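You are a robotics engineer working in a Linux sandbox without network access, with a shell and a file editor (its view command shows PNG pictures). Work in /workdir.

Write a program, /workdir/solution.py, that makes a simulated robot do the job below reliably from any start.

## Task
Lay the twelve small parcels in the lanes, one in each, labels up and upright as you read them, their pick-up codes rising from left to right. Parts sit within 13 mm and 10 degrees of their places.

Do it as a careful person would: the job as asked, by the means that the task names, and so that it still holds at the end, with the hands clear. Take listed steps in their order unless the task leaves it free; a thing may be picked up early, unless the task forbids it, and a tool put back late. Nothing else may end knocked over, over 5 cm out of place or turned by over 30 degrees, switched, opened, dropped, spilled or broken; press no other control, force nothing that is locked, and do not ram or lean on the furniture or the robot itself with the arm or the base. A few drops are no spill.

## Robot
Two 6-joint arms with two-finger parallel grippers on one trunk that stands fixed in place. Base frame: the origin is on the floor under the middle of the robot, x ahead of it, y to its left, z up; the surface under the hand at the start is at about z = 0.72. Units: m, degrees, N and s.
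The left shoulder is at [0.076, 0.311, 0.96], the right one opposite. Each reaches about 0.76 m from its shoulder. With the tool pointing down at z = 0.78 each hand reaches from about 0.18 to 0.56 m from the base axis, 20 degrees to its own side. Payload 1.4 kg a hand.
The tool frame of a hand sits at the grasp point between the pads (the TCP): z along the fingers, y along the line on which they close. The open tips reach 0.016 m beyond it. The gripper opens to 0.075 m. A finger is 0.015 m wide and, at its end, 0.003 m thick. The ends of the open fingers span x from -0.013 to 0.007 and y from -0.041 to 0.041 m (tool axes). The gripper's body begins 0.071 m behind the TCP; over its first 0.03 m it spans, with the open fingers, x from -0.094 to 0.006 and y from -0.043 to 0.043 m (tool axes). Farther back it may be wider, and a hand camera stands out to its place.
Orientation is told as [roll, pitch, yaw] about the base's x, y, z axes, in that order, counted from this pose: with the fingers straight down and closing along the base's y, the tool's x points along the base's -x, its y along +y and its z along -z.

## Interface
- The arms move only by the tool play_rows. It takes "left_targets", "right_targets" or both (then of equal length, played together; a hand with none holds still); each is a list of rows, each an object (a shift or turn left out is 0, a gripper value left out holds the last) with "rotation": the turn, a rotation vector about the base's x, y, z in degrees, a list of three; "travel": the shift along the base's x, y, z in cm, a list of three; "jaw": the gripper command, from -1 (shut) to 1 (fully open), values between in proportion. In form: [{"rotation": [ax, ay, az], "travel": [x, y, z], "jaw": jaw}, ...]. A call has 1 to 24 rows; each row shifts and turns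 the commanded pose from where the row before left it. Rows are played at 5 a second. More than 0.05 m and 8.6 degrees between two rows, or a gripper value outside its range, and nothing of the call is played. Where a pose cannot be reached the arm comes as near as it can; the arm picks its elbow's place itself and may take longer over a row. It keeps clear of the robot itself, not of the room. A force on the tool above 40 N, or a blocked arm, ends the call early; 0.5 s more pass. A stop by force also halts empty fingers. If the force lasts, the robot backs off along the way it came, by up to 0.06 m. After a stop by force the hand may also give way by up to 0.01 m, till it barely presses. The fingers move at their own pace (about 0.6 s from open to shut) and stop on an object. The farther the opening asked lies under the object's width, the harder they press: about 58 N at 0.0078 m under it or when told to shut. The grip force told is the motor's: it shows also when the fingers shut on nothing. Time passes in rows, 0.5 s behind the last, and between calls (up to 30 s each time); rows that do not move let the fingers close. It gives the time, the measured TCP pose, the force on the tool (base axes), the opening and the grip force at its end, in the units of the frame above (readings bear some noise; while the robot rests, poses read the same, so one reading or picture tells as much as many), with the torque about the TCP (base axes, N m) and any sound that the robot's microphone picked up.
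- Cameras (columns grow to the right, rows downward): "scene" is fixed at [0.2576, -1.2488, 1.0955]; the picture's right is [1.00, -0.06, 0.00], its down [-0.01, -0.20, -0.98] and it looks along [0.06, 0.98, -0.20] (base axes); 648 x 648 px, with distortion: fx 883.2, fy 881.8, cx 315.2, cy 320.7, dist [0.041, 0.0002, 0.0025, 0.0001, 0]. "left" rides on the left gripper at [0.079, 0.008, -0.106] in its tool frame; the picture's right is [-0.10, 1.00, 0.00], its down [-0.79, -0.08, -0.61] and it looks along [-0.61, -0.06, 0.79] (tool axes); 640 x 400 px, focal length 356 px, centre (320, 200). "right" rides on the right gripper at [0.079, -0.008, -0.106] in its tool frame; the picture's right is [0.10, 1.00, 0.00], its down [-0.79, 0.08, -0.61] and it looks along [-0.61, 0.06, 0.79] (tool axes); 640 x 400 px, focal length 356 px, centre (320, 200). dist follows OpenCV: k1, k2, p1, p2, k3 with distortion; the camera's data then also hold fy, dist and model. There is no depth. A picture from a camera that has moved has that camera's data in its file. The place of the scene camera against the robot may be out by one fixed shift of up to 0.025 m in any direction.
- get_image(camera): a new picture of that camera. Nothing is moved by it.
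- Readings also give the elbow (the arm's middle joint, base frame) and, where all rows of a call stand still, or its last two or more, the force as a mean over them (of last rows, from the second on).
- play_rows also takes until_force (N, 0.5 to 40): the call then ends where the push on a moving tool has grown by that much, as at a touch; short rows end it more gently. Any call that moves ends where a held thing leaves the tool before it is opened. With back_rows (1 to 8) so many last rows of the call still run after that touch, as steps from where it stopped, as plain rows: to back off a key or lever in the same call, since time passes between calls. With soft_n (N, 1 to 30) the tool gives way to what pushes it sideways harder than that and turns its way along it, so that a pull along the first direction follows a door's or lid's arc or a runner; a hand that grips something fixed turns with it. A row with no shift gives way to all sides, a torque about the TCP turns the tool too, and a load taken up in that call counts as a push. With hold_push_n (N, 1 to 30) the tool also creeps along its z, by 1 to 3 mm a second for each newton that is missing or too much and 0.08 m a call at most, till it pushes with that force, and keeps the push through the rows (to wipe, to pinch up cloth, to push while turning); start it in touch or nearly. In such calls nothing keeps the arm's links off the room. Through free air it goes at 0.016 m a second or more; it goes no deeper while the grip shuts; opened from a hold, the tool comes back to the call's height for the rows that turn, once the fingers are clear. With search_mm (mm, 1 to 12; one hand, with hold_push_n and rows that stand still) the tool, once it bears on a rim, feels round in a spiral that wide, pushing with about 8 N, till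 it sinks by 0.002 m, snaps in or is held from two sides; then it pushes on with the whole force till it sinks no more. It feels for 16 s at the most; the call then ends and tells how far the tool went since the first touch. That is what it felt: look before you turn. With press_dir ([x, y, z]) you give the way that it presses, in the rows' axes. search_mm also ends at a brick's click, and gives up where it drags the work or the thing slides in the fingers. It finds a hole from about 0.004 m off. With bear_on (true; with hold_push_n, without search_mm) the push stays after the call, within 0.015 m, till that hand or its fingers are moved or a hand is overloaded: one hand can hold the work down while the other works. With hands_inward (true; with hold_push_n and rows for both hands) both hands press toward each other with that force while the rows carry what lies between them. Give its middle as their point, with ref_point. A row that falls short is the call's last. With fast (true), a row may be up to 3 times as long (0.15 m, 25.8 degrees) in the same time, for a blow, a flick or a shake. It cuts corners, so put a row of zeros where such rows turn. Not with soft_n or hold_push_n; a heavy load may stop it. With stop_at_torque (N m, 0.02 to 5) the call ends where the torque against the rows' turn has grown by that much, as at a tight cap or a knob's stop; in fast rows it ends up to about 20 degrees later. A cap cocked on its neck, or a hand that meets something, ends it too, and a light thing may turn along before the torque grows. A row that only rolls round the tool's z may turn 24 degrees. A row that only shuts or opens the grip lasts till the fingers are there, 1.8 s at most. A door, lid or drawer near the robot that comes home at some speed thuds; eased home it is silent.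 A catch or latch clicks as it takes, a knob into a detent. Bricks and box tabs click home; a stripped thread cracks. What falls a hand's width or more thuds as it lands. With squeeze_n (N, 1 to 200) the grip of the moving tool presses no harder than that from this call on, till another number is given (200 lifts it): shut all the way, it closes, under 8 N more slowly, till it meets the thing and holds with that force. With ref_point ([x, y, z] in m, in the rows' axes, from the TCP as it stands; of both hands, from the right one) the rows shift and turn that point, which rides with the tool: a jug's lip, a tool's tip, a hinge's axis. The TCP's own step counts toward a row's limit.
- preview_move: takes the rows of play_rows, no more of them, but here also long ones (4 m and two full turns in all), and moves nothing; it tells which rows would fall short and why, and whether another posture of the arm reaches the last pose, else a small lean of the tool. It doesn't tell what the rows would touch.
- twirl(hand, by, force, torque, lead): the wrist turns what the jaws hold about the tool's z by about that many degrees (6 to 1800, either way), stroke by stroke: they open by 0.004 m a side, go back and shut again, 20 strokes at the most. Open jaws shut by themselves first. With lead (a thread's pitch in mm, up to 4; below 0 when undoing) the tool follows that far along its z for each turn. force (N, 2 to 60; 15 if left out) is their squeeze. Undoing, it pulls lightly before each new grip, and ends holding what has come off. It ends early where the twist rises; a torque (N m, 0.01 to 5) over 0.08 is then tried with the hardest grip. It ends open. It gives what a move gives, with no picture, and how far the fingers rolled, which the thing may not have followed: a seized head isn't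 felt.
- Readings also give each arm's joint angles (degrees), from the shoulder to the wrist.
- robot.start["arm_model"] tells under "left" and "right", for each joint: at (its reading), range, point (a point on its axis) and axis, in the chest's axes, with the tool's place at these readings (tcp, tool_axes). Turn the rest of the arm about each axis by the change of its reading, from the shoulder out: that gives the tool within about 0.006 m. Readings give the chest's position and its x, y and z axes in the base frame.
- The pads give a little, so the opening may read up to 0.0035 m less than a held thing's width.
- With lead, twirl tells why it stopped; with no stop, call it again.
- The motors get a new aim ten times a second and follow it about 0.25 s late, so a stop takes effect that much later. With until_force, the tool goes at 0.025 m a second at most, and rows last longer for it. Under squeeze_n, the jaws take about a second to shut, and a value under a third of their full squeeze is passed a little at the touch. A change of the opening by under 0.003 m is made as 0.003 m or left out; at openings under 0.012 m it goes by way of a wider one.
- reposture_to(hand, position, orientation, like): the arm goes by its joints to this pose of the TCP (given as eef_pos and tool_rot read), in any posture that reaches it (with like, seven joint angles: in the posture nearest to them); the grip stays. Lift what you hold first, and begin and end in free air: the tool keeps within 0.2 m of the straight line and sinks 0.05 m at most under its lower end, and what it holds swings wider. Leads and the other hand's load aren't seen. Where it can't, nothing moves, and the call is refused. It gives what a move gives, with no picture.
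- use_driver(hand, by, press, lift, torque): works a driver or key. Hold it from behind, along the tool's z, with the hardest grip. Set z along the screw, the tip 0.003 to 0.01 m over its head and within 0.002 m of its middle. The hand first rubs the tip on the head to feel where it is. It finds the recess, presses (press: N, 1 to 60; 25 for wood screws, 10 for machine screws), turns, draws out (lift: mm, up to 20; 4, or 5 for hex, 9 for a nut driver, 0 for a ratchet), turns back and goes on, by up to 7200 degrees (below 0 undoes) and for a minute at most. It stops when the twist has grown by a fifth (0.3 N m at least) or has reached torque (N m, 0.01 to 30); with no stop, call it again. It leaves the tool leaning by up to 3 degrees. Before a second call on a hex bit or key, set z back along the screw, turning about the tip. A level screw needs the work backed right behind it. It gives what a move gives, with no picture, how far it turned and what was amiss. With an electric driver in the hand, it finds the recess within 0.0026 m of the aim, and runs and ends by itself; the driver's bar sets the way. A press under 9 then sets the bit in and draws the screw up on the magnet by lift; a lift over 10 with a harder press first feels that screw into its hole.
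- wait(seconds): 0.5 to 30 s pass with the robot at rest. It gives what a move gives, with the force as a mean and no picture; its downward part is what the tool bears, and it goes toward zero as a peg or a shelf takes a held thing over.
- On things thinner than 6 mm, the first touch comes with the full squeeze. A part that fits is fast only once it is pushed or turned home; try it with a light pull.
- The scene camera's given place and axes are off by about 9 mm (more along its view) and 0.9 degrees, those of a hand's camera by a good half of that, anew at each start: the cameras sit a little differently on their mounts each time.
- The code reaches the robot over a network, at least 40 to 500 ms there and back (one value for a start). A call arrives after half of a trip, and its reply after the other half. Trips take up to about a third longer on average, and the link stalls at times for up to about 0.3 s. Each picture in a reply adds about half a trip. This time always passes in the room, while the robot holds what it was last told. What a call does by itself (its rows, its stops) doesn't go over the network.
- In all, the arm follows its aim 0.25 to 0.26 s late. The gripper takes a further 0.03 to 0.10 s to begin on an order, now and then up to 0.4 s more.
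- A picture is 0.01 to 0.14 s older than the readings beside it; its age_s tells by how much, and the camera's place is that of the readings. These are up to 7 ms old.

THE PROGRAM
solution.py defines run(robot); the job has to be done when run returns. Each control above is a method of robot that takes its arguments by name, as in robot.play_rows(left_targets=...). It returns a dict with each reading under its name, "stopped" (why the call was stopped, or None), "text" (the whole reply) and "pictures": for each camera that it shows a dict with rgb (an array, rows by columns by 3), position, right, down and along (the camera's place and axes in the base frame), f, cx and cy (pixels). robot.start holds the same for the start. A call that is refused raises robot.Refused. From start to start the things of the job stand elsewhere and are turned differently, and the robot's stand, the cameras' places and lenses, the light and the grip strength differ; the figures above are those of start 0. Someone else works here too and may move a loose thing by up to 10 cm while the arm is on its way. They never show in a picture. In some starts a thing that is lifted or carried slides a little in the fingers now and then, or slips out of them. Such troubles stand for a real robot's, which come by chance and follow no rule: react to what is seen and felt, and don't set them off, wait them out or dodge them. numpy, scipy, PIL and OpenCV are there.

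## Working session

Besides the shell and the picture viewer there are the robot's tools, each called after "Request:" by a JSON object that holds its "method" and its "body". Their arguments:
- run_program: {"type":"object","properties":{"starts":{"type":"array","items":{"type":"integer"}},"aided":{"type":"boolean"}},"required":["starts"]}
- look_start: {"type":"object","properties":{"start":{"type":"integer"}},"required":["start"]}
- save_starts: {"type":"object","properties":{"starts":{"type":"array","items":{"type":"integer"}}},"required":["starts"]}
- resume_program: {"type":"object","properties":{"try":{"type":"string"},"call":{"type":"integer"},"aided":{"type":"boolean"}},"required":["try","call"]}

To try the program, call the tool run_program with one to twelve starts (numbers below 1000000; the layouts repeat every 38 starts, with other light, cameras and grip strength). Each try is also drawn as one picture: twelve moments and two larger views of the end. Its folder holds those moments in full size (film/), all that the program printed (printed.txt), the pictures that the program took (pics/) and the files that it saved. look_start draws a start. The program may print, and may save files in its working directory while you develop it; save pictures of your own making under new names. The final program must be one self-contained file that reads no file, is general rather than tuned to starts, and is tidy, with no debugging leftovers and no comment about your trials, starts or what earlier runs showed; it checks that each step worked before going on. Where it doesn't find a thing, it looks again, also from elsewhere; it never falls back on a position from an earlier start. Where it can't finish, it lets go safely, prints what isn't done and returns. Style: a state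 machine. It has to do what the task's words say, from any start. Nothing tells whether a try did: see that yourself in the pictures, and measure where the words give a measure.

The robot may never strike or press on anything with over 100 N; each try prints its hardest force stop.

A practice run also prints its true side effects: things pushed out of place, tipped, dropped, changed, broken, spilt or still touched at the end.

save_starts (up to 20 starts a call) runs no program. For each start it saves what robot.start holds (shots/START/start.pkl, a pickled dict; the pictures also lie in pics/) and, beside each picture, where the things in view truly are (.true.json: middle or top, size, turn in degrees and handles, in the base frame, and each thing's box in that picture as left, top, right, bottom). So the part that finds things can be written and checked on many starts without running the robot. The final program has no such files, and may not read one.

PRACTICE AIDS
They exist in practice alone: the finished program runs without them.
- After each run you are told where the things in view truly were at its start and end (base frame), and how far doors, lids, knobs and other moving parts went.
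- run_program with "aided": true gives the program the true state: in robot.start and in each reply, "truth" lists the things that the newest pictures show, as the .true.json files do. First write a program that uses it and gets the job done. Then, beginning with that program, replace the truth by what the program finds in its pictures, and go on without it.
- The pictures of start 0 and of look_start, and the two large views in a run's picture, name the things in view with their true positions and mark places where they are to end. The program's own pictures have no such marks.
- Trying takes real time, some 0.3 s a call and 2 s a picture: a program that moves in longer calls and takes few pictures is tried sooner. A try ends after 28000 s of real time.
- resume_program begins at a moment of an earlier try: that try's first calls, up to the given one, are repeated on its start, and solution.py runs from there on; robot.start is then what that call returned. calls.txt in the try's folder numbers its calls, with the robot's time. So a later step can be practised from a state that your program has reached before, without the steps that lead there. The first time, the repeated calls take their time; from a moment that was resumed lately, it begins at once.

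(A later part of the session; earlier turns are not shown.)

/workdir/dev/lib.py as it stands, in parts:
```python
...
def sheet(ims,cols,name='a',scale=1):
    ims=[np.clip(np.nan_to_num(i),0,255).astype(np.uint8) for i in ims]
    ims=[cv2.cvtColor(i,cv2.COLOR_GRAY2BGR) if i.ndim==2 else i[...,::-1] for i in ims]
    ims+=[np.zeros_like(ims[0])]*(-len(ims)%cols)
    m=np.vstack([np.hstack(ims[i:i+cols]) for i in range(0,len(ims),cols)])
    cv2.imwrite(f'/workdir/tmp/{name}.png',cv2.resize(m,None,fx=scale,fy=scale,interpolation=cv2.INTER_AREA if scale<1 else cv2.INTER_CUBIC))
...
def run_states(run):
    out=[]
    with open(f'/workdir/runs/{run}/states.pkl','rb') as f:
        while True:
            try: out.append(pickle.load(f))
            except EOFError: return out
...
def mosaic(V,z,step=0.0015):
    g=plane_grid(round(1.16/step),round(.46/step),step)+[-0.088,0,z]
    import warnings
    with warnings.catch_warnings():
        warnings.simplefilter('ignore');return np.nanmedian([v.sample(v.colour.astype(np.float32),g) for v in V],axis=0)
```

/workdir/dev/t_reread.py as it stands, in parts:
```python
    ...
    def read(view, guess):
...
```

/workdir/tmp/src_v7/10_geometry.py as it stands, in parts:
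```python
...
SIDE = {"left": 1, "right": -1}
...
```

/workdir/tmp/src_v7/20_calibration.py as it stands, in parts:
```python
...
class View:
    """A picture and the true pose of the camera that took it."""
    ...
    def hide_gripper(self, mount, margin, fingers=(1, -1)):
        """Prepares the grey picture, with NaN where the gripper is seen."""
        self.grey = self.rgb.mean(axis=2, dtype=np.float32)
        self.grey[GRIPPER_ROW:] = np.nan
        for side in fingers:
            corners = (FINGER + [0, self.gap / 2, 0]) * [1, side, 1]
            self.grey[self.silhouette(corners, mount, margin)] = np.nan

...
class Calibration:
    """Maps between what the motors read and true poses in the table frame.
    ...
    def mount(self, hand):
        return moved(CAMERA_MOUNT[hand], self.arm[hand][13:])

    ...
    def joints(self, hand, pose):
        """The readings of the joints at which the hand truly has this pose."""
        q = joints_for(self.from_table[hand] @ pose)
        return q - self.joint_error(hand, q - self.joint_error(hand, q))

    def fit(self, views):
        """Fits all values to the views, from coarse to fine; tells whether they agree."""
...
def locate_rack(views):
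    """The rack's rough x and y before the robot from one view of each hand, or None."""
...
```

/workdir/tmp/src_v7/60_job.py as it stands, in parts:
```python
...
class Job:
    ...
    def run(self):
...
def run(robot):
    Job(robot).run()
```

Request:
{"method": "run_program", "body": {"starts": [99,100,101,102,103,104,105,106,107,108,109,110]}}

```text
start 99: the program ran to its end; ended at 1413 s after 685 calls; force stops 0; side effects: none; picture: runs/024_start99/film.png
truly, at the start (base frame, m): 
truly, at the end (base frame, m): small parcel middle [0.57, 0.343, 0.749], turned -91.0 degrees; small parcel middle [0.571, 0.273, 0.75], turned -90.0 degrees; small parcel middle [0.568, 0.201, 0.746], turned -90.0 degrees; small parcel middle [0.567, 0.129, 0.753], turned -90.0 degrees; small parcel middle [0.573, 0.056, 0.747], turned -90.0 degrees; small parcel middle [0.57, -0.016, 0.75], turned -90.0 degrees; small parcel middle [0.571, -0.086, 0.747], turned -89.0 degrees; small parcel middle [0.571, -0.159, 0.753], turned -90.0 degrees; small parcel middle [0.568, -0.23, 0.751], turned -91.0 degrees; small parcel middle [0.57, -0.302, 0.746], turned -91.0 degrees; small parcel middle [0.571, -0.374, 0.749], turned -90.0 degrees; small parcel middle [0.57, -0.445, 0.751], turned -91.0 degrees; door lever middle [0.189, 0.772, 1.021], turned to -0.0 degrees (shut 0.0, open 40.0)
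truly, parts that move: door lever turns from 0 (shut) to 40 (open) degrees: -0 at the start, -0 to -0 on the way, -0 at the end
PICK_UP ended early: stopped in row 5 (left hand): the held thing left the tool; the commanded pose is now the measured one
SET_DOWN ended early: stopped in row 10 (right hand): the held thing left the tool; the commanded pose is now the measured one
PICK_UP ended early: stopped in row 6 (left hand): the held thing left the tool; the commanded pose is now the measured one
All parcels lie in their lanes.

start 100: the program ran to its end; ended at 950 s after 514 calls; force stops 0; side effects: none; picture: runs/024_start100/film.png
truly, at the start (base frame, m): small parcel middle [0.319, -0.183, 0.737], turned -95.0 degrees; small parcel middle [0.47, -0.18, 0.75], turned -90.0 degrees; small parcel middle [0.274, 0.114, 0.734], turned 90.0 degrees; small parcel middle [0.247, -0.398, 0.741], turned -11.0 degrees; small parcel middle [0.271, 0.208, 0.735], turned 79.0 degrees; small parcel middle [0.245, 0.452, 0.738], turned 160.0 degrees; small parcel middle [0.47, 0.324, 0.747], turned -90.0 degrees; small parcel middle [0.277, -0.105, 0.741], turned 87.0 degrees; small parcel middle [0.266, 0.315, 0.739], turned -70.0 degrees; small parcel middle [0.47, 0.036, 0.746], turned -90.0 degrees; small parcel middle [0.266, -0.289, 0.737], turned 93.0 degrees; small parcel middle [0.254, 0.007, 0.739], turned -83.0 degrees
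truly, at the end (base frame, m): small parcel middle [0.47, 0.395, 0.749], turned -92.0 degrees; small parcel middle [0.47, 0.323, 0.75], turned -90.0 degrees; small parcel middle [0.465, 0.251, 0.746], turned -90.0 degrees; small parcel middle [0.467, 0.18, 0.753], turned -90.0 degrees; small parcel middle [0.47, 0.107, 0.747], turned -90.0 degrees; small parcel middle [0.467, 0.035, 0.75], turned -90.0 degrees; small parcel middle [0.468, -0.036, 0.747], turned -90.0 degrees; small parcel middle [0.469, -0.109, 0.753], turned -90.0 degrees; small parcel middle [0.465, -0.181, 0.751], turned -91.0 degrees; small parcel middle [0.469, -0.252, 0.746], turned -90.0 degrees; small parcel middle [0.466, -0.326, 0.749], turned -91.0 degrees; small parcel middle [0.464, -0.396, 0.751], turned -90.0 degrees; door lever middle [0.089, 0.822, 1.021], turned to -0.0 degrees (shut 0.0, open 40.0)
truly, parts that move: door lever turns from 0 (shut) to 40 (open) degrees: -0 at the start, -0 to -0 on the way, -0 at the end
All parcels lie in their lanes.

start 101: the program ran to its end; ended at 863 s after 437 calls; force stops 0; side effects: none; picture: runs/024_start101/film.png
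truly, at the start (base frame, m): 
truly, at the end (base frame, m): small parcel middle [0.62, 0.443, 0.749], turned -91.0 degrees; small parcel middle [0.621, 0.372, 0.75], turned -90.0 degrees; small parcel middle [0.616, 0.3, 0.746], turned -90.0 degrees; small parcel middle [0.616, 0.228, 0.753], turned -90.0 degrees; small parcel middle [0.621, 0.156, 0.747], turned -90.0 degrees; small parcel middle [0.619, 0.084, 0.75], turned -91.0 degrees; small parcel middle [0.616, 0.012, 0.747], turned -92.0 degrees; small parcel middle [0.619, -0.058, 0.753], turned -90.0 degrees; small parcel middle [0.617, -0.129, 0.751], turned -91.0 degrees; small parcel middle [0.617, -0.203, 0.746], turned -90.0 degrees; small parcel middle [0.618, -0.274, 0.749], turned -90.0 degrees; small parcel middle [0.618, -0.347, 0.751], turned -90.0 degrees; door lever middle [0.239, 0.872, 1.021], turned to -0.0 degrees (shut 0.0, open 40.0)
truly, parts that move: door lever turns from 0 (shut) to 40 (open) degrees: -0 at the start, -0 to -0 on the way, -0 at the end
All parcels lie in their lanes.

start 102: the program ran to its end; ended at 1052 s after 492 calls; force stops 0; side effects: none; picture: runs/024_start102/film.png
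truly, at the start (base frame, m): small parcel middle [0.367, -0.008, 0.737], turned -89.0 degrees; small parcel middle [0.57, -0.03, 0.75], turned -90.0 degrees; small parcel middle [0.364, 0.3, 0.734], turned 89.0 degrees; small parcel middle [0.377, -0.29, 0.741], turned -116.0 degrees; small parcel middle [0.396, 0.374, 0.735], turned 88.0 degrees; small parcel middle [0.377, 0.588, 0.738], turned 131.0 degrees; small parcel middle [0.57, 0.474, 0.747], turned -90.0 degrees; small parcel middle [0.389, 0.071, 0.741], turned 92.0 degrees; small parcel middle [0.379, 0.463, 0.739], turned 97.0 degrees; small parcel middle [0.57, 0.186, 0.746], turned -90.0 degrees; small parcel middle [0.392, -0.156, 0.737], turned 83.0 degrees; small parcel middle [0.357, 0.169, 0.739], turned -93.0 degrees
truly, at the end (base frame, m): small parcel middle [0.57, 0.546, 0.749], turned -90.0 degrees; small parcel middle [0.573, 0.474, 0.75], turned -90.0 degrees; small parcel middle [0.569, 0.401, 0.746], turned -91.0 degrees; small parcel middle [0.57, 0.326, 0.753], turned -89.0 degrees; small parcel middle [0.572, 0.257, 0.747], turned -90.0 degrees; small parcel middle [0.569, 0.184, 0.75], turned -90.0 degrees; small parcel middle [0.568, 0.113, 0.747], turned -90.0 degrees; small parcel middle [0.571, 0.039, 0.753], turned -90.0 degrees; small parcel middle [0.567, -0.03, 0.751], turned -91.0 degrees; small parcel middle [0.568, -0.103, 0.746], turned -91.0 degrees; small parcel middle [0.569, -0.175, 0.749], turned -90.0 degrees; small parcel middle [0.567, -0.248, 0.751], turned -90.0 degrees
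SET_DOWN ended early: stopped in row 8 (left hand): the held thing left the tool; the commanded pose is now the measured one
All parcels lie in their lanes.

start 103: the program ran to its end; ended at 985 s after 480 calls; force stops 0; side effects: none; picture: runs/024_start103/film.png
truly, at the start (base frame, m): small parcel middle [0.321, -0.133, 0.737], turned 29.0 degrees; small parcel middle [0.52, -0.08, 0.75], turned -90.0 degrees; small parcel middle [0.335, 0.208, 0.734], turned 90.0 degrees; small parcel middle [0.318, -0.362, 0.741], turned -144.0 degrees; small parcel middle [0.333, 0.291, 0.735], turned 93.0 degrees; small parcel middle [0.315, 0.56, 0.738], turned -152.0 degrees; small parcel middle [0.52, 0.424, 0.747], turned -90.0 degrees; small parcel middle [0.315, 0.02, 0.741], turned 89.0 degrees; small parcel middle [0.324, 0.403, 0.739], turned 130.0 degrees; small parcel middle [0.52, 0.136, 0.746], turned -90.0 degrees; small parcel middle [0.354, -0.251, 0.737], turned 93.0 degrees; small parcel middle [0.332, 0.105, 0.739], turned -97.0 degrees
truly, at the end (base frame, m): small parcel middle [0.519, 0.495, 0.749], turned -90.0 degrees; small parcel middle [0.52, 0.423, 0.75], turned -91.0 degrees; small parcel middle [0.517, 0.35, 0.746], turned -91.0 degrees; small parcel middle [0.518, 0.28, 0.753], turned -90.0 degrees; small parcel middle [0.521, 0.207, 0.747], turned -90.0 degrees; small parcel middle [0.516, 0.134, 0.75], turned -89.0 degrees; small parcel middle [0.516, 0.062, 0.747], turned -90.0 degrees; small parcel middle [0.52, -0.009, 0.753], turned -90.0 degrees; small parcel middle [0.516, -0.08, 0.751], turned -90.0 degrees; small parcel middle [0.519, -0.152, 0.746], turned -89.0 degrees; small parcel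 middle [0.521, -0.225, 0.749], turned -90.0 degrees; small parcel middle [0.516, -0.296, 0.751], turned -88.0 degrees
All parcels lie in their lanes.

start 104: the program ran to its end; ended at 854 s after 416 calls; force stops 0; side effects: none; picture: runs/024_start104/film.png
truly, at the start (base frame, m): small parcel middle [0.317, -0.234, 0.737], turned -74.0 degrees; small parcel middle [0.47, -0.23, 0.75], turned -90.0 degrees; small parcel middle [0.264, 0.063, 0.734], turned 93.0 degrees; small parcel middle [0.269, -0.5, 0.741], turned -2.0 degrees; small parcel middle [0.259, 0.144, 0.735], turned 83.0 degrees; small parcel middle [0.283, 0.415, 0.738], turned -116.0 degrees; small parcel middle [0.47, 0.274, 0.747], turned -90.0 degrees; small parcel middle [0.268, -0.15, 0.741], turned 88.0 degrees; small parcel middle [0.271, 0.263, 0.739], turned -115.0 degrees; small parcel middle [0.47, -0.014, 0.746], turned -90.0 degrees; small parcel middle [0.273, -0.336, 0.737], turned 100.0 degrees; small parcel middle [0.286, -0.072, 0.739], turned 96.0 degrees
truly, at the end (base frame, m): small parcel middle [0.467, 0.346, 0.749], turned -90.0 degrees; small parcel middle [0.47, 0.273, 0.75], turned -90.0 degrees; small parcel middle [0.466, 0.2, 0.746], turned -91.0 degrees; small parcel middle [0.464, 0.13, 0.753], turned -90.0 degrees; small parcel middle [0.472, 0.057, 0.747], turned -90.0 degrees; small parcel middle [0.466, -0.014, 0.75], turned -89.0 degrees; small parcel middle [0.468, -0.086, 0.747], turned -90.0 degrees; small parcel middle [0.47, -0.159, 0.753], turned -90.0 degrees; small parcel middle [0.466, -0.23, 0.751], turned -89.0 degrees; small parcel middle [0.467, -0.305, 0.746], turned -90.0 degrees; small parcel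 middle [0.467, -0.374, 0.749], turned -90.0 degrees; small parcel middle [0.464, -0.446, 0.751], turned -90.0 degrees; door lever middle [0.089, 0.772, 1.021], turned to -0.0 degrees (shut 0.0, open 40.0)
truly, parts that move: door lever turns from 0 (shut) to 40 (open) degrees: -0 at the start, -0 to -0 on the way, -0 at the end
All parcels lie in their lanes.

start 105: the program ran to its end; ended at 806 s after 397 calls; force stops 0; side effects: none; picture: runs/024_start105/film.png
truly, at the start (base frame, m): 
truly, at the end (base frame, m): small parcel middle [0.515, 0.328, 0.753], turned -90.0 degrees; small parcel middle [0.523, 0.256, 0.747], turned -90.0 degrees; small parcel middle [0.516, 0.184, 0.75], turned -90.0 degrees; small parcel middle [0.517, 0.112, 0.747], turned -90.0 degrees; small parcel middle [0.521, 0.042, 0.753], turned -90.0 degrees; small parcel middle [0.516, -0.032, 0.751], turned -91.0 degrees; small parcel middle [0.521, -0.106, 0.746], turned -90.0 degrees; small parcel middle [0.521, -0.175, 0.749], turned -90.0 degrees; small parcel middle [0.516, -0.247, 0.751], turned -91.0 degrees
All parcels lie in their lanes.

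start 106: the program ran to its end; ended at 1043 s after 526 calls; force stops 0; side effects: none; picture: runs/024_start106/film.png
truly, at the start (base frame, m): 
truly, at the end (base frame, m): small parcel middle [0.62, 0.342, 0.749], turned -89.0 degrees; small parcel middle [0.62, 0.272, 0.75], turned -90.0 degrees; small parcel middle [0.616, 0.202, 0.746], turned -90.0 degrees; small parcel middle [0.615, 0.131, 0.753], turned -90.0 degrees; small parcel middle [0.627, 0.057, 0.747], turned -90.0 degrees; small parcel middle [0.619, -0.013, 0.75], turned -90.0 degrees; small parcel middle [0.617, -0.085, 0.747], turned -90.0 degrees; small parcel middle [0.62, -0.157, 0.753], turned -90.0 degrees; small parcel middle [0.616, -0.231, 0.751], turned -91.0 degrees; small parcel middle [0.62, -0.304, 0.746], turned -90.0 degrees; small parcel middle [0.619, -0.375, 0.749], turned -90.0 degrees; small parcel middle [0.617, -0.448, 0.751], turned -90.0 degrees; door lever middle [0.239, 0.772, 1.021], turned to -0.0 degrees (shut 0.0, open 40.0)
truly, parts that move: door lever turns from 0 (shut) to 40 (open) degrees: -0 at the start, -0 to -0 on the way, -0 at the end
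All parcels lie in their lanes.

start 107: the program ran to its end; ended at 856 s after 430 calls; force stops 0; side effects: none; picture: runs/024_start107/film.png
truly, at the start (base frame, m): 
truly, at the end (base frame, m): small parcel middle [0.519, 0.395, 0.749], turned -91.0 degrees; small parcel middle [0.521, 0.323, 0.75], turned -90.0 degrees; small parcel middle [0.516, 0.251, 0.746], turned -90.0 degrees; small parcel middle [0.516, 0.181, 0.753], turned -90.0 degrees; small parcel middle [0.521, 0.106, 0.747], turned -90.0 degrees; small parcel middle [0.519, 0.032, 0.75], turned -90.0 degrees; small parcel middle [0.517, -0.038, 0.747], turned -90.0 degrees; small parcel middle [0.522, -0.109, 0.753], turned -90.0 degrees; small parcel middle [0.514, -0.181, 0.751], turned -91.0 degrees; small parcel middle [0.52, -0.252, 0.746], turned -90.0 degrees; small parcel middle [0.519, -0.324, 0.749], turned -90.0 degrees; small parcel middle [0.515, -0.396, 0.751], turned -90.0 degrees; door lever middle [0.139, 0.822, 1.021], turned to -0.0 degrees (shut 0.0, open 40.0)
truly, parts that move: door lever turns from 0 (shut) to 40 (open) degrees: -0 at the start, -0 to -0 on the way, -0 at the end
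All parcels lie in their lanes.

start 108: the program ran to its end; ended at 824 s after 373 calls; force stops 0; side effects: none; picture: runs/024_start108/film.png
truly, at the start (base frame, m): 
truly, at the end (base frame, m): small parcel middle [0.517, 0.545, 0.749], turned -90.0 degrees; small parcel middle [0.519, 0.474, 0.75], turned -91.0 degrees; small parcel middle [0.516, 0.4, 0.746], turned -90.0 degrees; small parcel middle [0.515, 0.327, 0.753], turned -90.0 degrees; small parcel middle [0.521, 0.256, 0.747], turned -91.0 degrees; small parcel middle [0.518, 0.185, 0.75], turned -90.0 degrees; small parcel middle [0.516, 0.112, 0.747], turned -90.0 degrees; small parcel middle [0.519, 0.039, 0.753], turned -90.0 degrees; small parcel middle [0.516, -0.032, 0.751], turned -91.0 degrees; small parcel middle [0.519, -0.105, 0.746], turned -90.0 degrees; small parcel middle [0.517, -0.175, 0.749], turned -90.0 degrees; small parcel middle [0.516, -0.248, 0.751], turned -90.0 degrees
All parcels lie in their lanes.

start 109: the program ran to its end; ended at 1083 s after 484 calls; force stops 0; side effects: none; picture: runs/024_start109/film.png
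truly, at the start (base frame, m): 
truly, at the end (base frame, m): small parcel middle [0.619, 0.494, 0.749], turned -90.0 degrees; small parcel middle [0.62, 0.423, 0.75], turned -90.0 degrees; small parcel middle [0.617, 0.351, 0.746], turned -90.0 degrees; small parcel middle [0.616, 0.279, 0.753], turned -90.0 degrees; small parcel middle [0.622, 0.207, 0.747], turned -90.0 degrees; small parcel middle [0.62, 0.134, 0.75], turned -89.0 degrees; small parcel middle [0.619, 0.062, 0.747], turned -90.0 degrees; small parcel middle [0.619, -0.009, 0.753], turned -90.0 degrees; small parcel middle [0.616, -0.081, 0.751], turned -91.0 degrees; small parcel middle [0.621, -0.153, 0.746], turned -90.0 degrees; small parcel middle [0.62, -0.224, 0.749], turned -90.0 degrees; small parcel middle [0.617, -0.298, 0.751], turned -91.0 degrees
truly, parts that move: door lever turns from 0 (shut) to 40 (open) degrees: -0 at the start, -0 to -0 on the way, -0 at the end
All parcels lie in their lanes.

start 110: the program ran to its end; ended at 1187 s after 501 calls; force stops 0; side effects: none; picture: runs/024_start110/film.png
truly, at the start (base frame, m): 
truly, at the end (base frame, m): small parcel middle [0.621, 0.493, 0.749], turned -91.0 degrees; small parcel middle [0.621, 0.421, 0.75], turned -90.0 degrees; small parcel middle [0.618, 0.35, 0.746], turned -90.0 degrees; small parcel middle [0.616, 0.277, 0.753], turned -90.0 degrees; small parcel middle [0.619, 0.206, 0.747], turned -90.0 degrees; small parcel middle [0.62, 0.134, 0.75], turned -90.0 degrees; small parcel middle [0.617, 0.062, 0.747], turned -91.0 degrees; small parcel middle [0.619, -0.008, 0.753], turned -90.0 degrees; small parcel middle [0.617, -0.081, 0.751], turned -92.0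 degrees; small parcel middle [0.618, -0.152, 0.746], turned -91.0 degrees; small parcel middle [0.621, -0.226, 0.749], turned -90.0 degrees; small parcel middle [0.616, -0.297, 0.751], turned -91.0 degrees
All parcels lie in their lanes.
```

View /workdir/runs/024_start105/film.png

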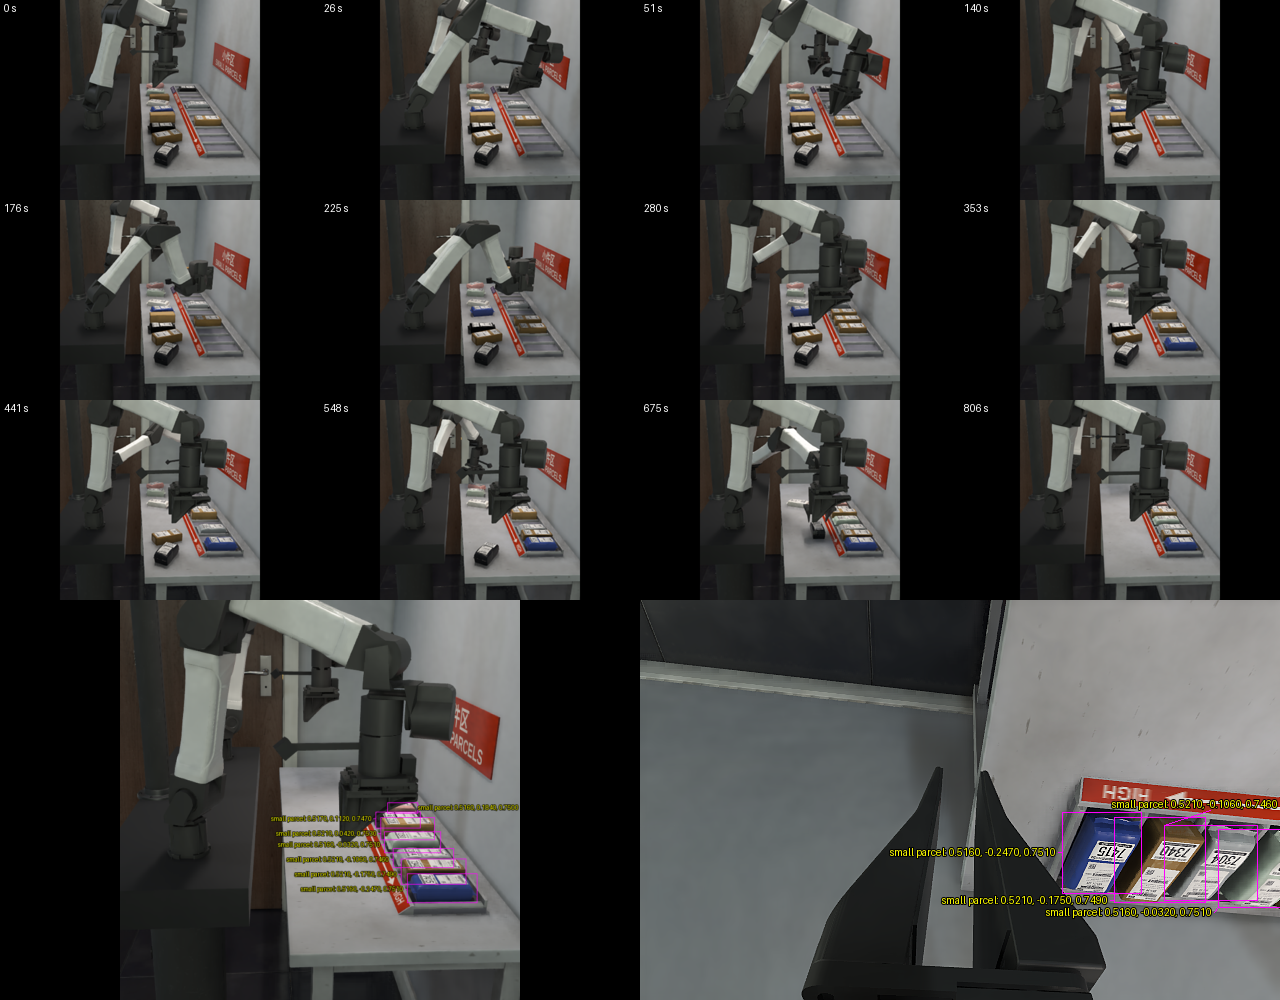

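```bash
cd /workdir; ls runs/024_start105; ls runs/024_start105/pics | tail -32; ls runs/024_start105/film; cat dev/ends.py
```

```text
calls.txt
film
film.png
pics
printed.txt
solution.py
416_left.json
416_left.png
417_right.json
417_right.png
419_left.json
419_left.png
420_right.json
420_right.png
422_left.json
422_left.png
423_right.json
423_right.png
426_left.json
426_left.png
427_right.json
427_right.png
429_left.json
429_left.png
430_right.json
430_right.png
432_left.json
432_left.png
433_right.json
433_right.png
435_left.json
435_left.png
436_right.json
436_right.png
438_left.json
438_left.png
439_right.json
439_right.png
00_0s.png
01_26s.png
02_51s.png
03_140s.png
04_176s.png
05_225s.png
06_280s.png
07_353s.png
08_441s.png
09_548s.png
10_675s.png
11_806s.png
exec(open('/workdir/dev/lib.py').read())
ims=[]
for run in sys.argv[1:]:
    C,V,P=survey_views(run,-1);m=np.ascontiguousarray(np.clip(np.nan_to_num(mosaic(V,.047,.001))*1.2,0,255).astype(np.uint8))[30:260,100:1060].copy()
    cv2.putText(m,run[4:],(5,222),0,.6,(255,255,0),2);ims.append(m)
sheet(ims,2 if len(ims)>4 else 1)
```

```bash
cd /workdir && cat dev/lib.py | head -80; cat runs/024_start105/pics/439_right.json; tail -5 runs/024_start105/calls.txt
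```

```text
import glob,pickle,sys,time
for _f in sorted(glob.glob('/workdir/src/[1-9]*.py')): exec(compile(open(_f).read(),_f,'exec'))
np.set_printoptions(precision=2,suppress=True,linewidth=220)
def load_views(run):
    L=pickle.load(open(f'/workdir/runs/{run}/log.pkl','rb'))
    V=[View(e['h'],e['pic'],e['read'][e['h']+'_finger_gap']) for e in L]
    for v,e in zip(V,L): v.tag=e['tag']
    return V
def sheet(ims,cols,name='a',scale=1):
    ims=[np.clip(np.nan_to_num(i),0,255).astype(np.uint8) for i in ims]
    ims=[cv2.cvtColor(i,cv2.COLOR_GRAY2BGR) if i.ndim==2 else i[...,::-1] for i in ims]
    ims+=[np.zeros_like(ims[0])]*(-len(ims)%cols)
    m=np.vstack([np.hstack(ims[i:i+cols]) for i in range(0,len(ims),cols)])
    cv2.imwrite(f'/workdir/tmp/{name}.png',cv2.resize(m,None,fx=scale,fy=scale,interpolation=cv2.INTER_AREA if scale<1 else cv2.INTER_CUBIC))
def load_cal(run):
    V=[v for v in load_views(run) if v.tag!='first']+start_views(run)
    vals,guess,sl=pickle.load(open(f'/workdir/runs/{run}/cal.pkl','rb'))
    C=Calibration(*guess[:2]);C.adopt(vals)
    for v,s in zip(V,sl):
        v.slack=s;v.place(C);v.hide_gripper(C.mount(v.hand),10)
    return C,V

def start_views(run):
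    S=pickle.load(open(f'/workdir/shots/{run.split("start")[1]}/start.pkl','rb'))
    return [View(h,S['pictures'][h],S[h+'_finger_gap']) for h in SIDE]
import json
RACKS={24:(.47,0),7:(.57,.05),9:(.62,0),26:(.57,.15),28:(.47,-.05),35:(.47,.05)}
def truth(k):
    d=json.load(open(f'/workdir/shots/{k}/pics/000_scene.true.json'));X,Y=RACKS[k%38];out=[]
    for t in d['things']:
        c=t['centre'];out.append(dict(x=c[0]-X,y=c[1]-Y,top=t['foot_top_z'][1]-.72,yaw=wrap(t['yaw']+90),size=t['size'],down=t['tilt']>90))
    return out
def grid(w,h,step):
    a,b=np.meshgrid((np.arange(w)-(w-1)/2)*step,(np.arange(h)-(h-1)/2)*step)
    return np.dstack([-b,-a,0*a])
def run_views(run):
    out={}
    with open(f'/workdir/runs/{run}/views.pkl','rb') as f:
        while True:
            try: n,h,p,g=pickle.load(f)
            except EOFError: break
            out[n]=(h,p,g)
    return out
def run_states(run):
    out=[]
    with open(f'/workdir/runs/{run}/states.pkl','rb') as f:
        while True:
            try: out.append(pickle.load(f))
            except EOFError: return out
def run_state(run,n,full=False):
    S=[s for s in run_states(run) if s['call']<=n][-1];C=Calibration(*S['guess'][:2]);C.adopt(S['values'])
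    return (C,[Parcel(*p) for p in S['parcels']])+((S,) if full else ())
def note(*a): pass
MM=np.array([1e3,1e3,1e3,1,1,1])
def get_view(VV,n,C,margin=6):
    h,p,g=VV[n];p=dict(p);p['rgb']=cv2.imdecode(p['rgb'],1);v=View(h,p,g);v.place(C);v.hide_gripper(C.mount(h),margin);return v
def overlay(v,P):
    im=v.rgb.copy();im[np.isnan(v.grey)]//=2
    for p in P:
        c=v.pixels(apply(p.pose,CORNERS*p.size)).astype(int)
        for i,j in itertools.combinations(range(8),2):
            if bin(i^j).count('1')==1 and (c[[i,j]]!=-9).all(): cv2.line(im,tuple(c[i].tolist()),tuple(c[j].tolist()),(0,255,0),1)
        if p.face_up:
            c=v.pixels(apply(p.pose@p.label,np.array([[1,1,0],[1,-1,0],[-1,-1,0],[-1,1,0]])*[.0145,.021,0])).astype(np.int32)
            cv2.polylines(im,[c],True,(255,0,255),1)
    return im
def wrap(d): return (d+180.)%360.-180.
CODES=[tuple(map(int,str(c))) for c in (7012,7021,7035,7053,7102,7120,7146,7208,7280,7304,7340,7415)]
def surveys(run):
    """(first call, last call, state after) of each survey"""
    S=run_states(run);return [(a['call'],b['call'],b) for a,b in zip(S,S[1:]) if a['state']=='SURVEY' and b['state']=='CHOOSE']
def survey_views(run,k,VV=None):
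    VV=VV or run_views(run);a,b,S=surveys(run)[k];C=Calibration(*S['guess'][:2]);C.adopt(S['values'])
    return C,[get_view(VV,n,C) for n in VV if a<n<=b and (n+2 not in VV or VV[n+2][0]!=VV[n][0] or n+1 in VV)],[Parcel(*p) for p in S['parcels']]
def cs(c): return ''.join(map(str,c or '?'))
def flip_scene(run):
    """calibration, sweep views, closer views, parcels as the flipper believed"""
    S=run_states(run);a=[s for s in S if s['state']=='SURVEY'][-1];b=[s for s in S if s['state']=='CHECK'][-1]
    C=Calibration(*b['guess'][:2]);C.adopt(b['values']);VV=run_views(run)
    keep=[n for n in VV if n>a['call'] and (n+2 not in VV or VV[n+2][0]!=VV[n][0] or n+1 in VV)]
{"position": [0.3482, -0.3104, 1.0292], "right": [-0.7392, 0.6735, 0.0106], "down": [0.5913, 0.6413, 0.489], "along": [0.3225, 0.3677, -0.8723], "f": 356.2, "cx": 320.0, "cy": 200.0, "age_s": 0.041}393 799.9 s get_image
394 802.2 s play_rows
395 802.4 s get_image
396 802.8 s get_image
397 805.8 s play_rows
```

```bash
cd /workdir && cat > dev/ends_final.py <<'EOF'
"""Plan-view mosaics of the last survey of tries run with the final build (pictures only)."""
exec(open('/workdir/dev/lib.py').read())
import os
def pic(run,name):
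    d=json.load(open(f'/workdir/runs/{run}/pics/{name}.json'))
    d={k:np.array(v) if isinstance(v,list) else v for k,v in d.items()}
    d['rgb']=np.ascontiguousarray(cv2.imread(f'/workdir/runs/{run}/pics/{name}.png')[...,::-1]);return d
def one(run):
    names=sorted((f[:-5] for f in os.listdir(f'/workdir/runs/{run}/pics') if f.endswith('.json') and 'scene' not in f),key=lambda n:int(n.split('_')[0]))
    mk=lambda n,g:View(n.split('_')[1],pic(run,n),g)
    first=[mk(n,.075) for n in names[:6]]
    rack=None
    for a,b in itertools.permutations(first[::-1],2):
        if a.hand=='left' and b.hand=='right' and abs(a.joints[0]+b.joints[0])<3 and abs(a.joints[1]-b.joints[1])<3:
            rack=locate_rack([a,b])
            if rack: break
    C=Calibration(*rack);V=[mk(n,.013) for n in names[-32:]]
    C.fit(V)
    for v in V:v.hide_gripper(C.mount(v.hand),6)
    m=np.ascontiguousarray(np.clip(np.nan_to_num(mosaic(V,.047,.001))*1.2,0,255).astype(np.uint8))[30:260,100:1060].copy()
    cv2.putText(m,run[4:],(5,222),0,.6,(255,255,0),2);return m
import multiprocessing as mp
with mp.Pool(4) as p: ims=p.map(one,sys.argv[1:])
sheet(ims,2 if len(ims)>4 else 1)
EOF
export OMP_NUM_THREADS=1; grep -n "def mosaic" -A12 dev/lib.py; time python dev/ends_final.py $(cd runs; ls -d 024_*)
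```

```text
82:def mosaic(V,z,step=0.0015):
83-    g=plane_grid(round(1.16/step),round(.46/step),step)+[-0.088,0,z]
84-    import warnings
85-    with warnings.catch_warnings():
86-        warnings.simplefilter('ignore');return np.nanmedian([v.sample(v.colour.astype(np.float32),g) for v in V],axis=0)
Still running in the background as job /tmp/bash_jobs.1000/3a24afe6cfdf (pid 10236).
```

```bash
cd /workdir && cat /tmp/bash_jobs.1000/3a24afe6cfdf/stderr | tail; ps aux | grep ends_final | head; kill -- -$(cat /tmp/bash_jobs.1000/3a24afe6cfdf/pid); nproc
```

```text
agent    10284  0.0  0.0   4320  2652 ?        S    05:57   0:00 grep ends_final
2
```

```bash
cd /workdir && export OMP_NUM_THREADS=1 && python - <<'EOF'
s=open('dev/ends_final.py').read()
s=s.replace("import multiprocessing as mp\nwith mp.Pool(4) as p: ims=p.map(one,sys.argv[1:])","ims=[one(r) for r in sys.argv[1:]]")
open('dev/ends_final.py','w').write(s)
EOF
time timeout 500 python dev/ends_final.py $(cd runs; ls -d 024_*)
```

```text
real	2m35.148s
user	2m23.103s
sys	0m13.380s
```

View /workdir/tmp/a.png

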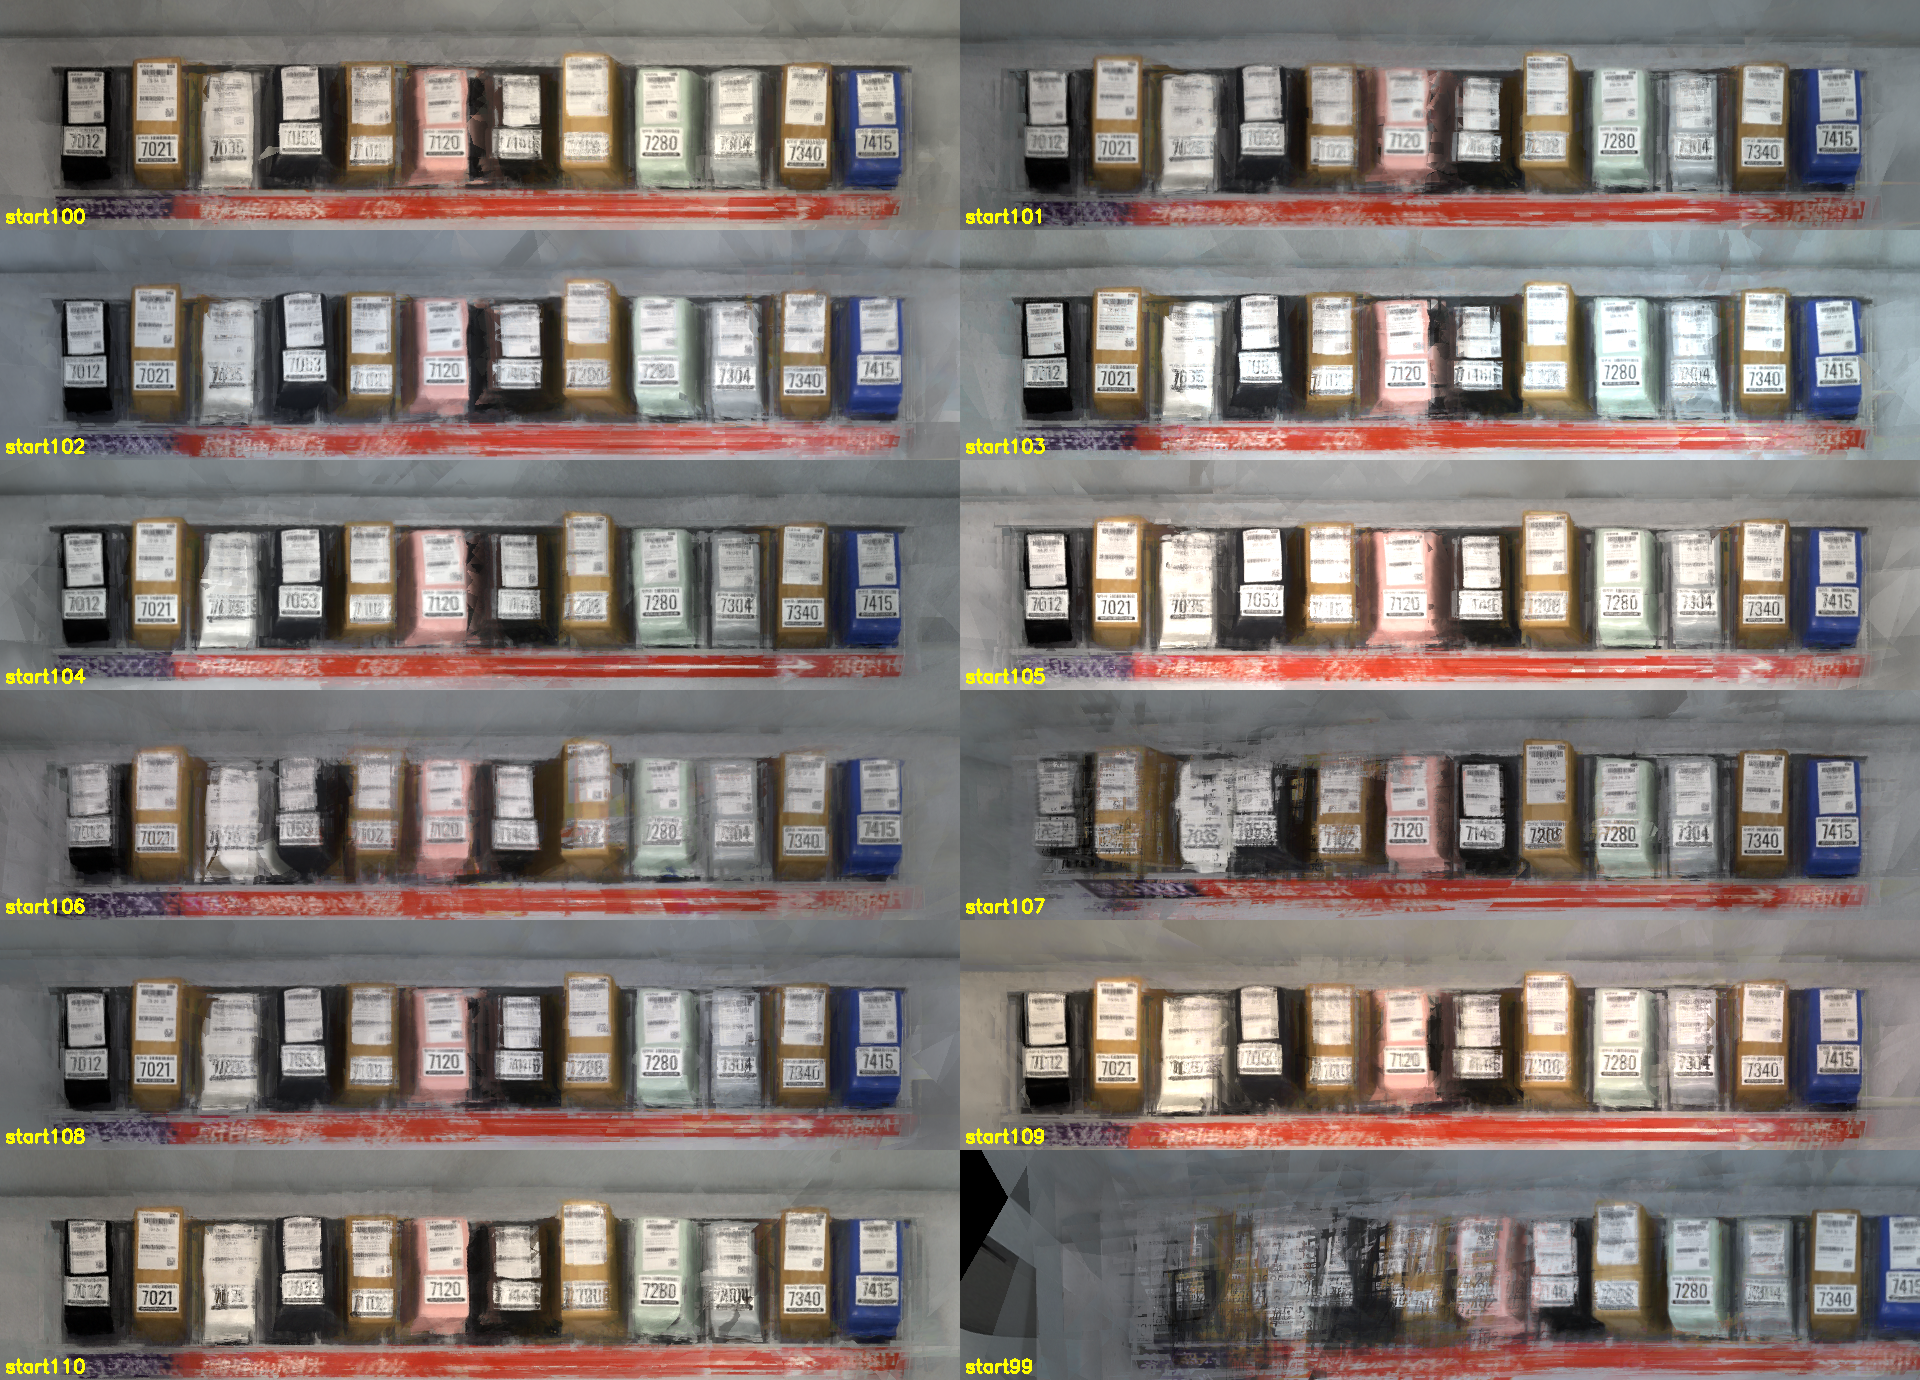

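```bash
cd /workdir && export OMP_NUM_THREADS=1 && cat > dev/t_cal99.py <<'EOF'
src=open('/workdir/dev/ends_final.py').read().split('def one')[0];exec(src)
ims=[]
for run in ('024_start99','024_start107'):
    names=sorted((f[:-5] for f in os.listdir(f'/workdir/runs/{run}/pics') if f.endswith('.json') and 'scene' not in f),key=lambda n:int(n.split('_')[0]))
    mk=lambda n,g:View(n.split('_')[1],pic(run,n),g)
    print(run,names[:8]);print(open(f'/workdir/runs/{run}/calls.txt').read().split('\n')[:10])
    first=[mk(n,.075) for n in names[:6]]
    for v in first: print(v.hand,v.joints)
    o=[[v for v in first[:4] if v.hand==h][-1] for h in SIDE]
    rack=locate_rack(o);print('rack',np.array(rack)*1000)
    for label,sel in (('first sweep',names[4:32]),('last sweep',names[-28:])):
        C=Calibration(*rack);V=[mk(n,.013) for n in sel]
        print(label,C.fit(V+first[:4]),C.values[:3]*[1e3,1e3,1])
    for v in V:v.hide_gripper(C.mount(v.hand),6)
    m=np.ascontiguousarray(np.clip(np.nan_to_num(mosaic(V,.047,.001))*1.2,0,255).astype(np.uint8))[30:260,100:1060].copy()
    ims.append(m)
sheet(ims,1)
EOF
time python dev/t_cal99.py
```

```text
024_start99 ['000_left', '000_right', '003_left', '004_right', '008_left', '009_right', '012_right', '014_left']
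['1 0.8 s play_rows', '2 3.4 s play_rows', '3 3.5 s get_image', '4 3.7 s get_image', '5 5.8 s play_rows', '6 9.4 s play_rows', '7 9.5 s get_image', '8 9.7 s get_image', '9 10.9 s wait', '10 11.0 s get_image']
left [-46.31  21.18  82.24  75.65   0.07  46.23]
right [ 8.73  3.24 99.5  76.97  0.22 -8.87]
left [ -4.3   -3.88 103.92  79.93   0.38   4.37]
right [  4.55  -4.1  104.13  79.67   0.17  -4.69]
left [ 12.87  46.35  55.91  80.73   4.02 -52.31]
right [25.17 51.87 43.02 80.91  3.53 39.7 ]
rack [608.24  -7.72]
first sweep True [557.1  -48.72   0.33]
last sweep True [554.69 -47.85   0.33]
024_start107 ['000_left', '000_right', '003_left', '004_right', '008_left', '009_right', '012_right', '014_left']
['1 0.8 s play_rows', '2 3.4 s play_rows', '3 3.6 s get_image', '4 3.9 s get_image', '5 6.2 s play_rows', '6 9.6 s play_rows', '7 9.8 s get_image', '8 10.1 s get_image', '9 11.4 s wait', '10 11.6 s get_image']
left [-44.97  19.16  90.21  70.39   0.17  44.85]
right [ 26.52   9.27  84.69  86.29   0.23 -26.73]
left [ -4.85  -4.42 104.65  79.8    0.44   4.71]
right [  4.55  -4.25 104.03  80.13   0.01  -4.49]
left [ 14.44  29.28  85.82  71.56   9.19 -53.36]
right [32.82 30.06 79.25 65.92  3.16 31.87]
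rack [513.37   9.17]
first sweep True [523.98   4.92   0.31]
last sweep True [522.08   6.83   0.54]
real	0m48.821s
user	0m46.387s
sys	0m2.417s
```

View /workdir/tmp/a.png

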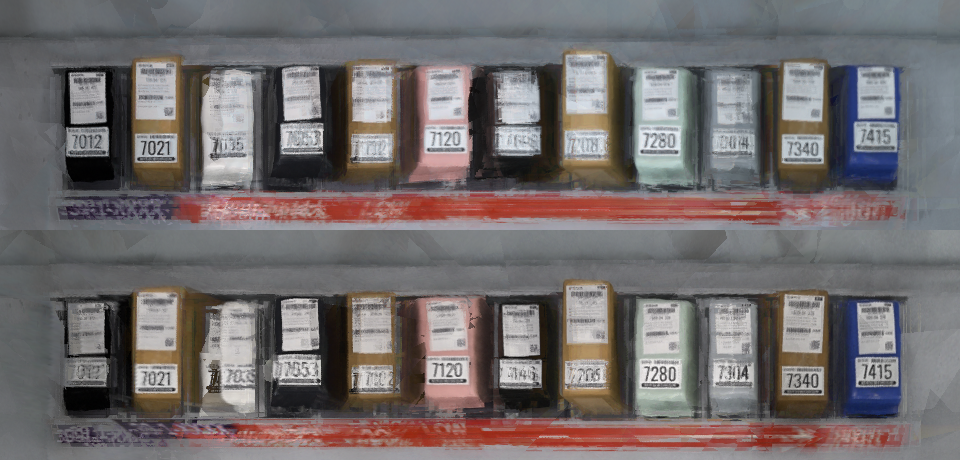

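```bash
cd /workdir && export OMP_NUM_THREADS=1 && cat > dev/t_rough.py <<'EOF'
src=open('/workdir/dev/ends_final.py').read().split('def one')[0];exec(src)
rows=[]
for run in sorted(os.listdir('/workdir/runs')):
    if not run[:3].isdigit() or int(run[:3])<12 or not os.path.exists(f'/workdir/runs/{run}/states.pkl'): continue
    try:
        S=[s for s in run_states(run) if s['state']=='CHOOSE'][0]
    except Exception as e: continue
    v=S['values'];g=S['guess']
    rows.append((run,(g[:2]-v[:2])*1000,v[3+6:3+11],v[22+6:22+11]))
for r in sorted(rows,key=lambda r:-np.linalg.norm(r[1]))[:25]: print(*r)
print(len(rows))
EOF
python dev/t_rough.py; ls runs | tr '\n' ' '; df -h /workdir | tail -1
```

```text
015_start30 [-16.74  62.41] [ 1.59 -1.67 -5.99  1.87  0.17] [ 2.19 -1.01  3.4  -0.25  2.6 ]
015_start23 [48.06 39.76] [ 2.11 -0.53  5.11  1.29  1.67] [ 2.34 -0.77  2.88 -1.44  0.21]
013_start23 [47.45 40.43] [ 2.16 -0.96  5.43  1.28  1.89] [ 2.28 -0.77  2.93 -1.44  0.21]
017_start42 [-41.41 -46.59] [ 1.27 -0.45 -4.13  1.29  0.04] [ 0.98 -1.24 -3.46  0.67 -5.15]
023_start98 [16.9  54.11] [ 1.39 -1.02  0.22  0.73 -2.88] [ 1.86 -0.8   3.3  -0.9  -1.2 ]
019_start58 [-22.95  51.73] [ 1.27 -0.66 -1.33  1.63  1.16] [ 1.53 -0.93 -1.78 -1.83 -3.41]
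021_start82 [48.49 20.02] [ 1.66 -0.48  2.51  1.03 -0.24] [ 1.82 -0.37  3.29  0.92  1.54]
021_start80 [-50.68  -2.4 ] [ 1.22 -0.5  -3.97  1.28  0.48] [ 1.23 -0.87 -4.08  0.74 -5.  ]
015_start29 [  2.37 -46.09] [ 1.97 -0.13  2.22 -2.14  8.98] [ 1.84 -0.92  3.27 -1.57 -2.82]
017_start44 [41.56 18.34] [ 1.91 -0.96  2.8   0.99 -0.18] [ 1.71 -0.19  3.15  0.84  1.65]
016_start4 [-45.33  -0.36] [ 0.82 -0.36 -4.02  1.19  0.26] [ 1.18 -0.73 -4.2   0.76 -4.97]
019_start56 [-42.57  -1.8 ] [ 1.76 -0.3   1.58 -2.69  1.72] [ 1.91 -1.74 -4.73 -0.57 -2.54]
014_start18 [-39.55  -7.31] [ 1.87 -0.23  1.35 -2.66  1.56] [ 1.97 -1.87 -4.77 -0.66 -2.23]
023_start94 [-39.03  -8.68] [ 1.77 -0.01  1.24 -2.73  1.88] [ 2.13 -1.76 -4.95 -0.61 -2.37]
013_start18 [-39.35  -6.9 ] [ 1.85 -0.16  1.31 -2.71  1.5 ] [ 1.71 -1.82 -4.7  -0.63 -2.24]
020_start6 [35.13 18.78] [ 1.84 -1.02  2.94  1.02 -0.04] [ 1.89 -0.89  3.82  0.8   1.87]
016_start6 [35.05 18.55] [ 1.86 -1.16  3.18  1.01  0.03] [ 1.89 -0.77  3.58  0.83  1.9 ]
021_start86 [ 36.8  -10.31] [ 0.92 -0.02  2.83  1.27 -1.06] [ 1.4  -0.19  2.05  0.9   4.11]
017_start49 [32.5  17.59] [ 2.2  -1.22  3.85  3.08 -2.67] [ 1.73 -0.42  0.27 -0.53 -1.58]
012_start2 [14.44 32.93] [ 1.12 -0.51  1.41  2.13 -3.25] [ 1.86 -0.64 -1.05  0.67  1.46]
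017_start48 [ 34.44 -10.32] [ 1.1  -0.07  2.78  1.21 -1.4 ] [ 1.45 -0.14  1.89  0.75  4.01]
016_start12 [ 7.84 34.58] [ 1.15 -0.33 -0.84 -0.75  2.18] [ 1.69 -0.79  2.83 -0.88  2.42]
016_start2 [14.29 32.45] [ 1.22 -0.57  1.41  2.12 -3.23] [ 1.8  -0.64 -1.02  0.66  1.52]
013_start10 [ 31.11 -16.82] [ 1.13 -0.14  2.78  1.38 -1.19] [ 1.43 -0.08  1.87  0.89  3.88]
020_start12 [ 7.99 34.45] [ 1.32 -0.16 -1.05 -0.73  2.21] [ 1.88 -1.02  2.93 -0.92  2.41]
104
002_start0 004_start7 005_start24 005_start7 005_start9 006_start6 007_start0 007_start15 007_start19 007_start20 007_start21 007_start22 007_start26 007_start28 007_start32 007_start33 007_start35 007_start4 008_start24 009_start24 010_start24 010_start26 010_start28 010_start35 010_start7 010_start9 011_start35 012_start1 012_start2 012_start3 012_start35 013_start10 013_start11 013_start12 013_start13 013_start14 013_start16 013_start17 013_start18 013_start23 013_start35 013_start5 013_start8 014_start18 014_start25 015_start13 015_start16 015_start17 015_start23 015_start27 015_start29 015_start30 015_start31 015_start34 015_start36 015_start37 015_start8 016_start0 016_start1 016_start10 016_start11 016_start12 016_start2 016_start3 016_start4 016_start5 016_start6 016_start7 016_start9 017_start38 017_start39 017_start40 017_start41 017_start42 017_start43 017_start44 017_start45 017_start46 017_start47 017_start48 017_start49 018_start48 019_start50 019_start51 019_start52 019_start53 019_start54 019_start55 019_start56 019_start57 019_start58 019_start62 019_start66 019_start73 020_start0 020_start1 020_start12 020_start17 020_start2 020_start24 020_start3 020_start5 020_start55 020_start6 020_start7 020_start9 021_start111 021_start76 021_start77 021_start78 021_start79 021_start80 021_start81 021_start82 021_start83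 021_start84 021_start85 021_start86 022_start111 023_start87 023_start88 023_start89 023_start90 023_start91 023_start92 023_start93 023_start94 023_start95 023_start96 023_start97 023_start98 024_start100 024_start101 024_start102 024_start103 024_start104 024_start105 024_start106 024_start107 024_start108 024_start109 024_start110 024_start99 /dev/vda        252G   15G   67G  18% /
```

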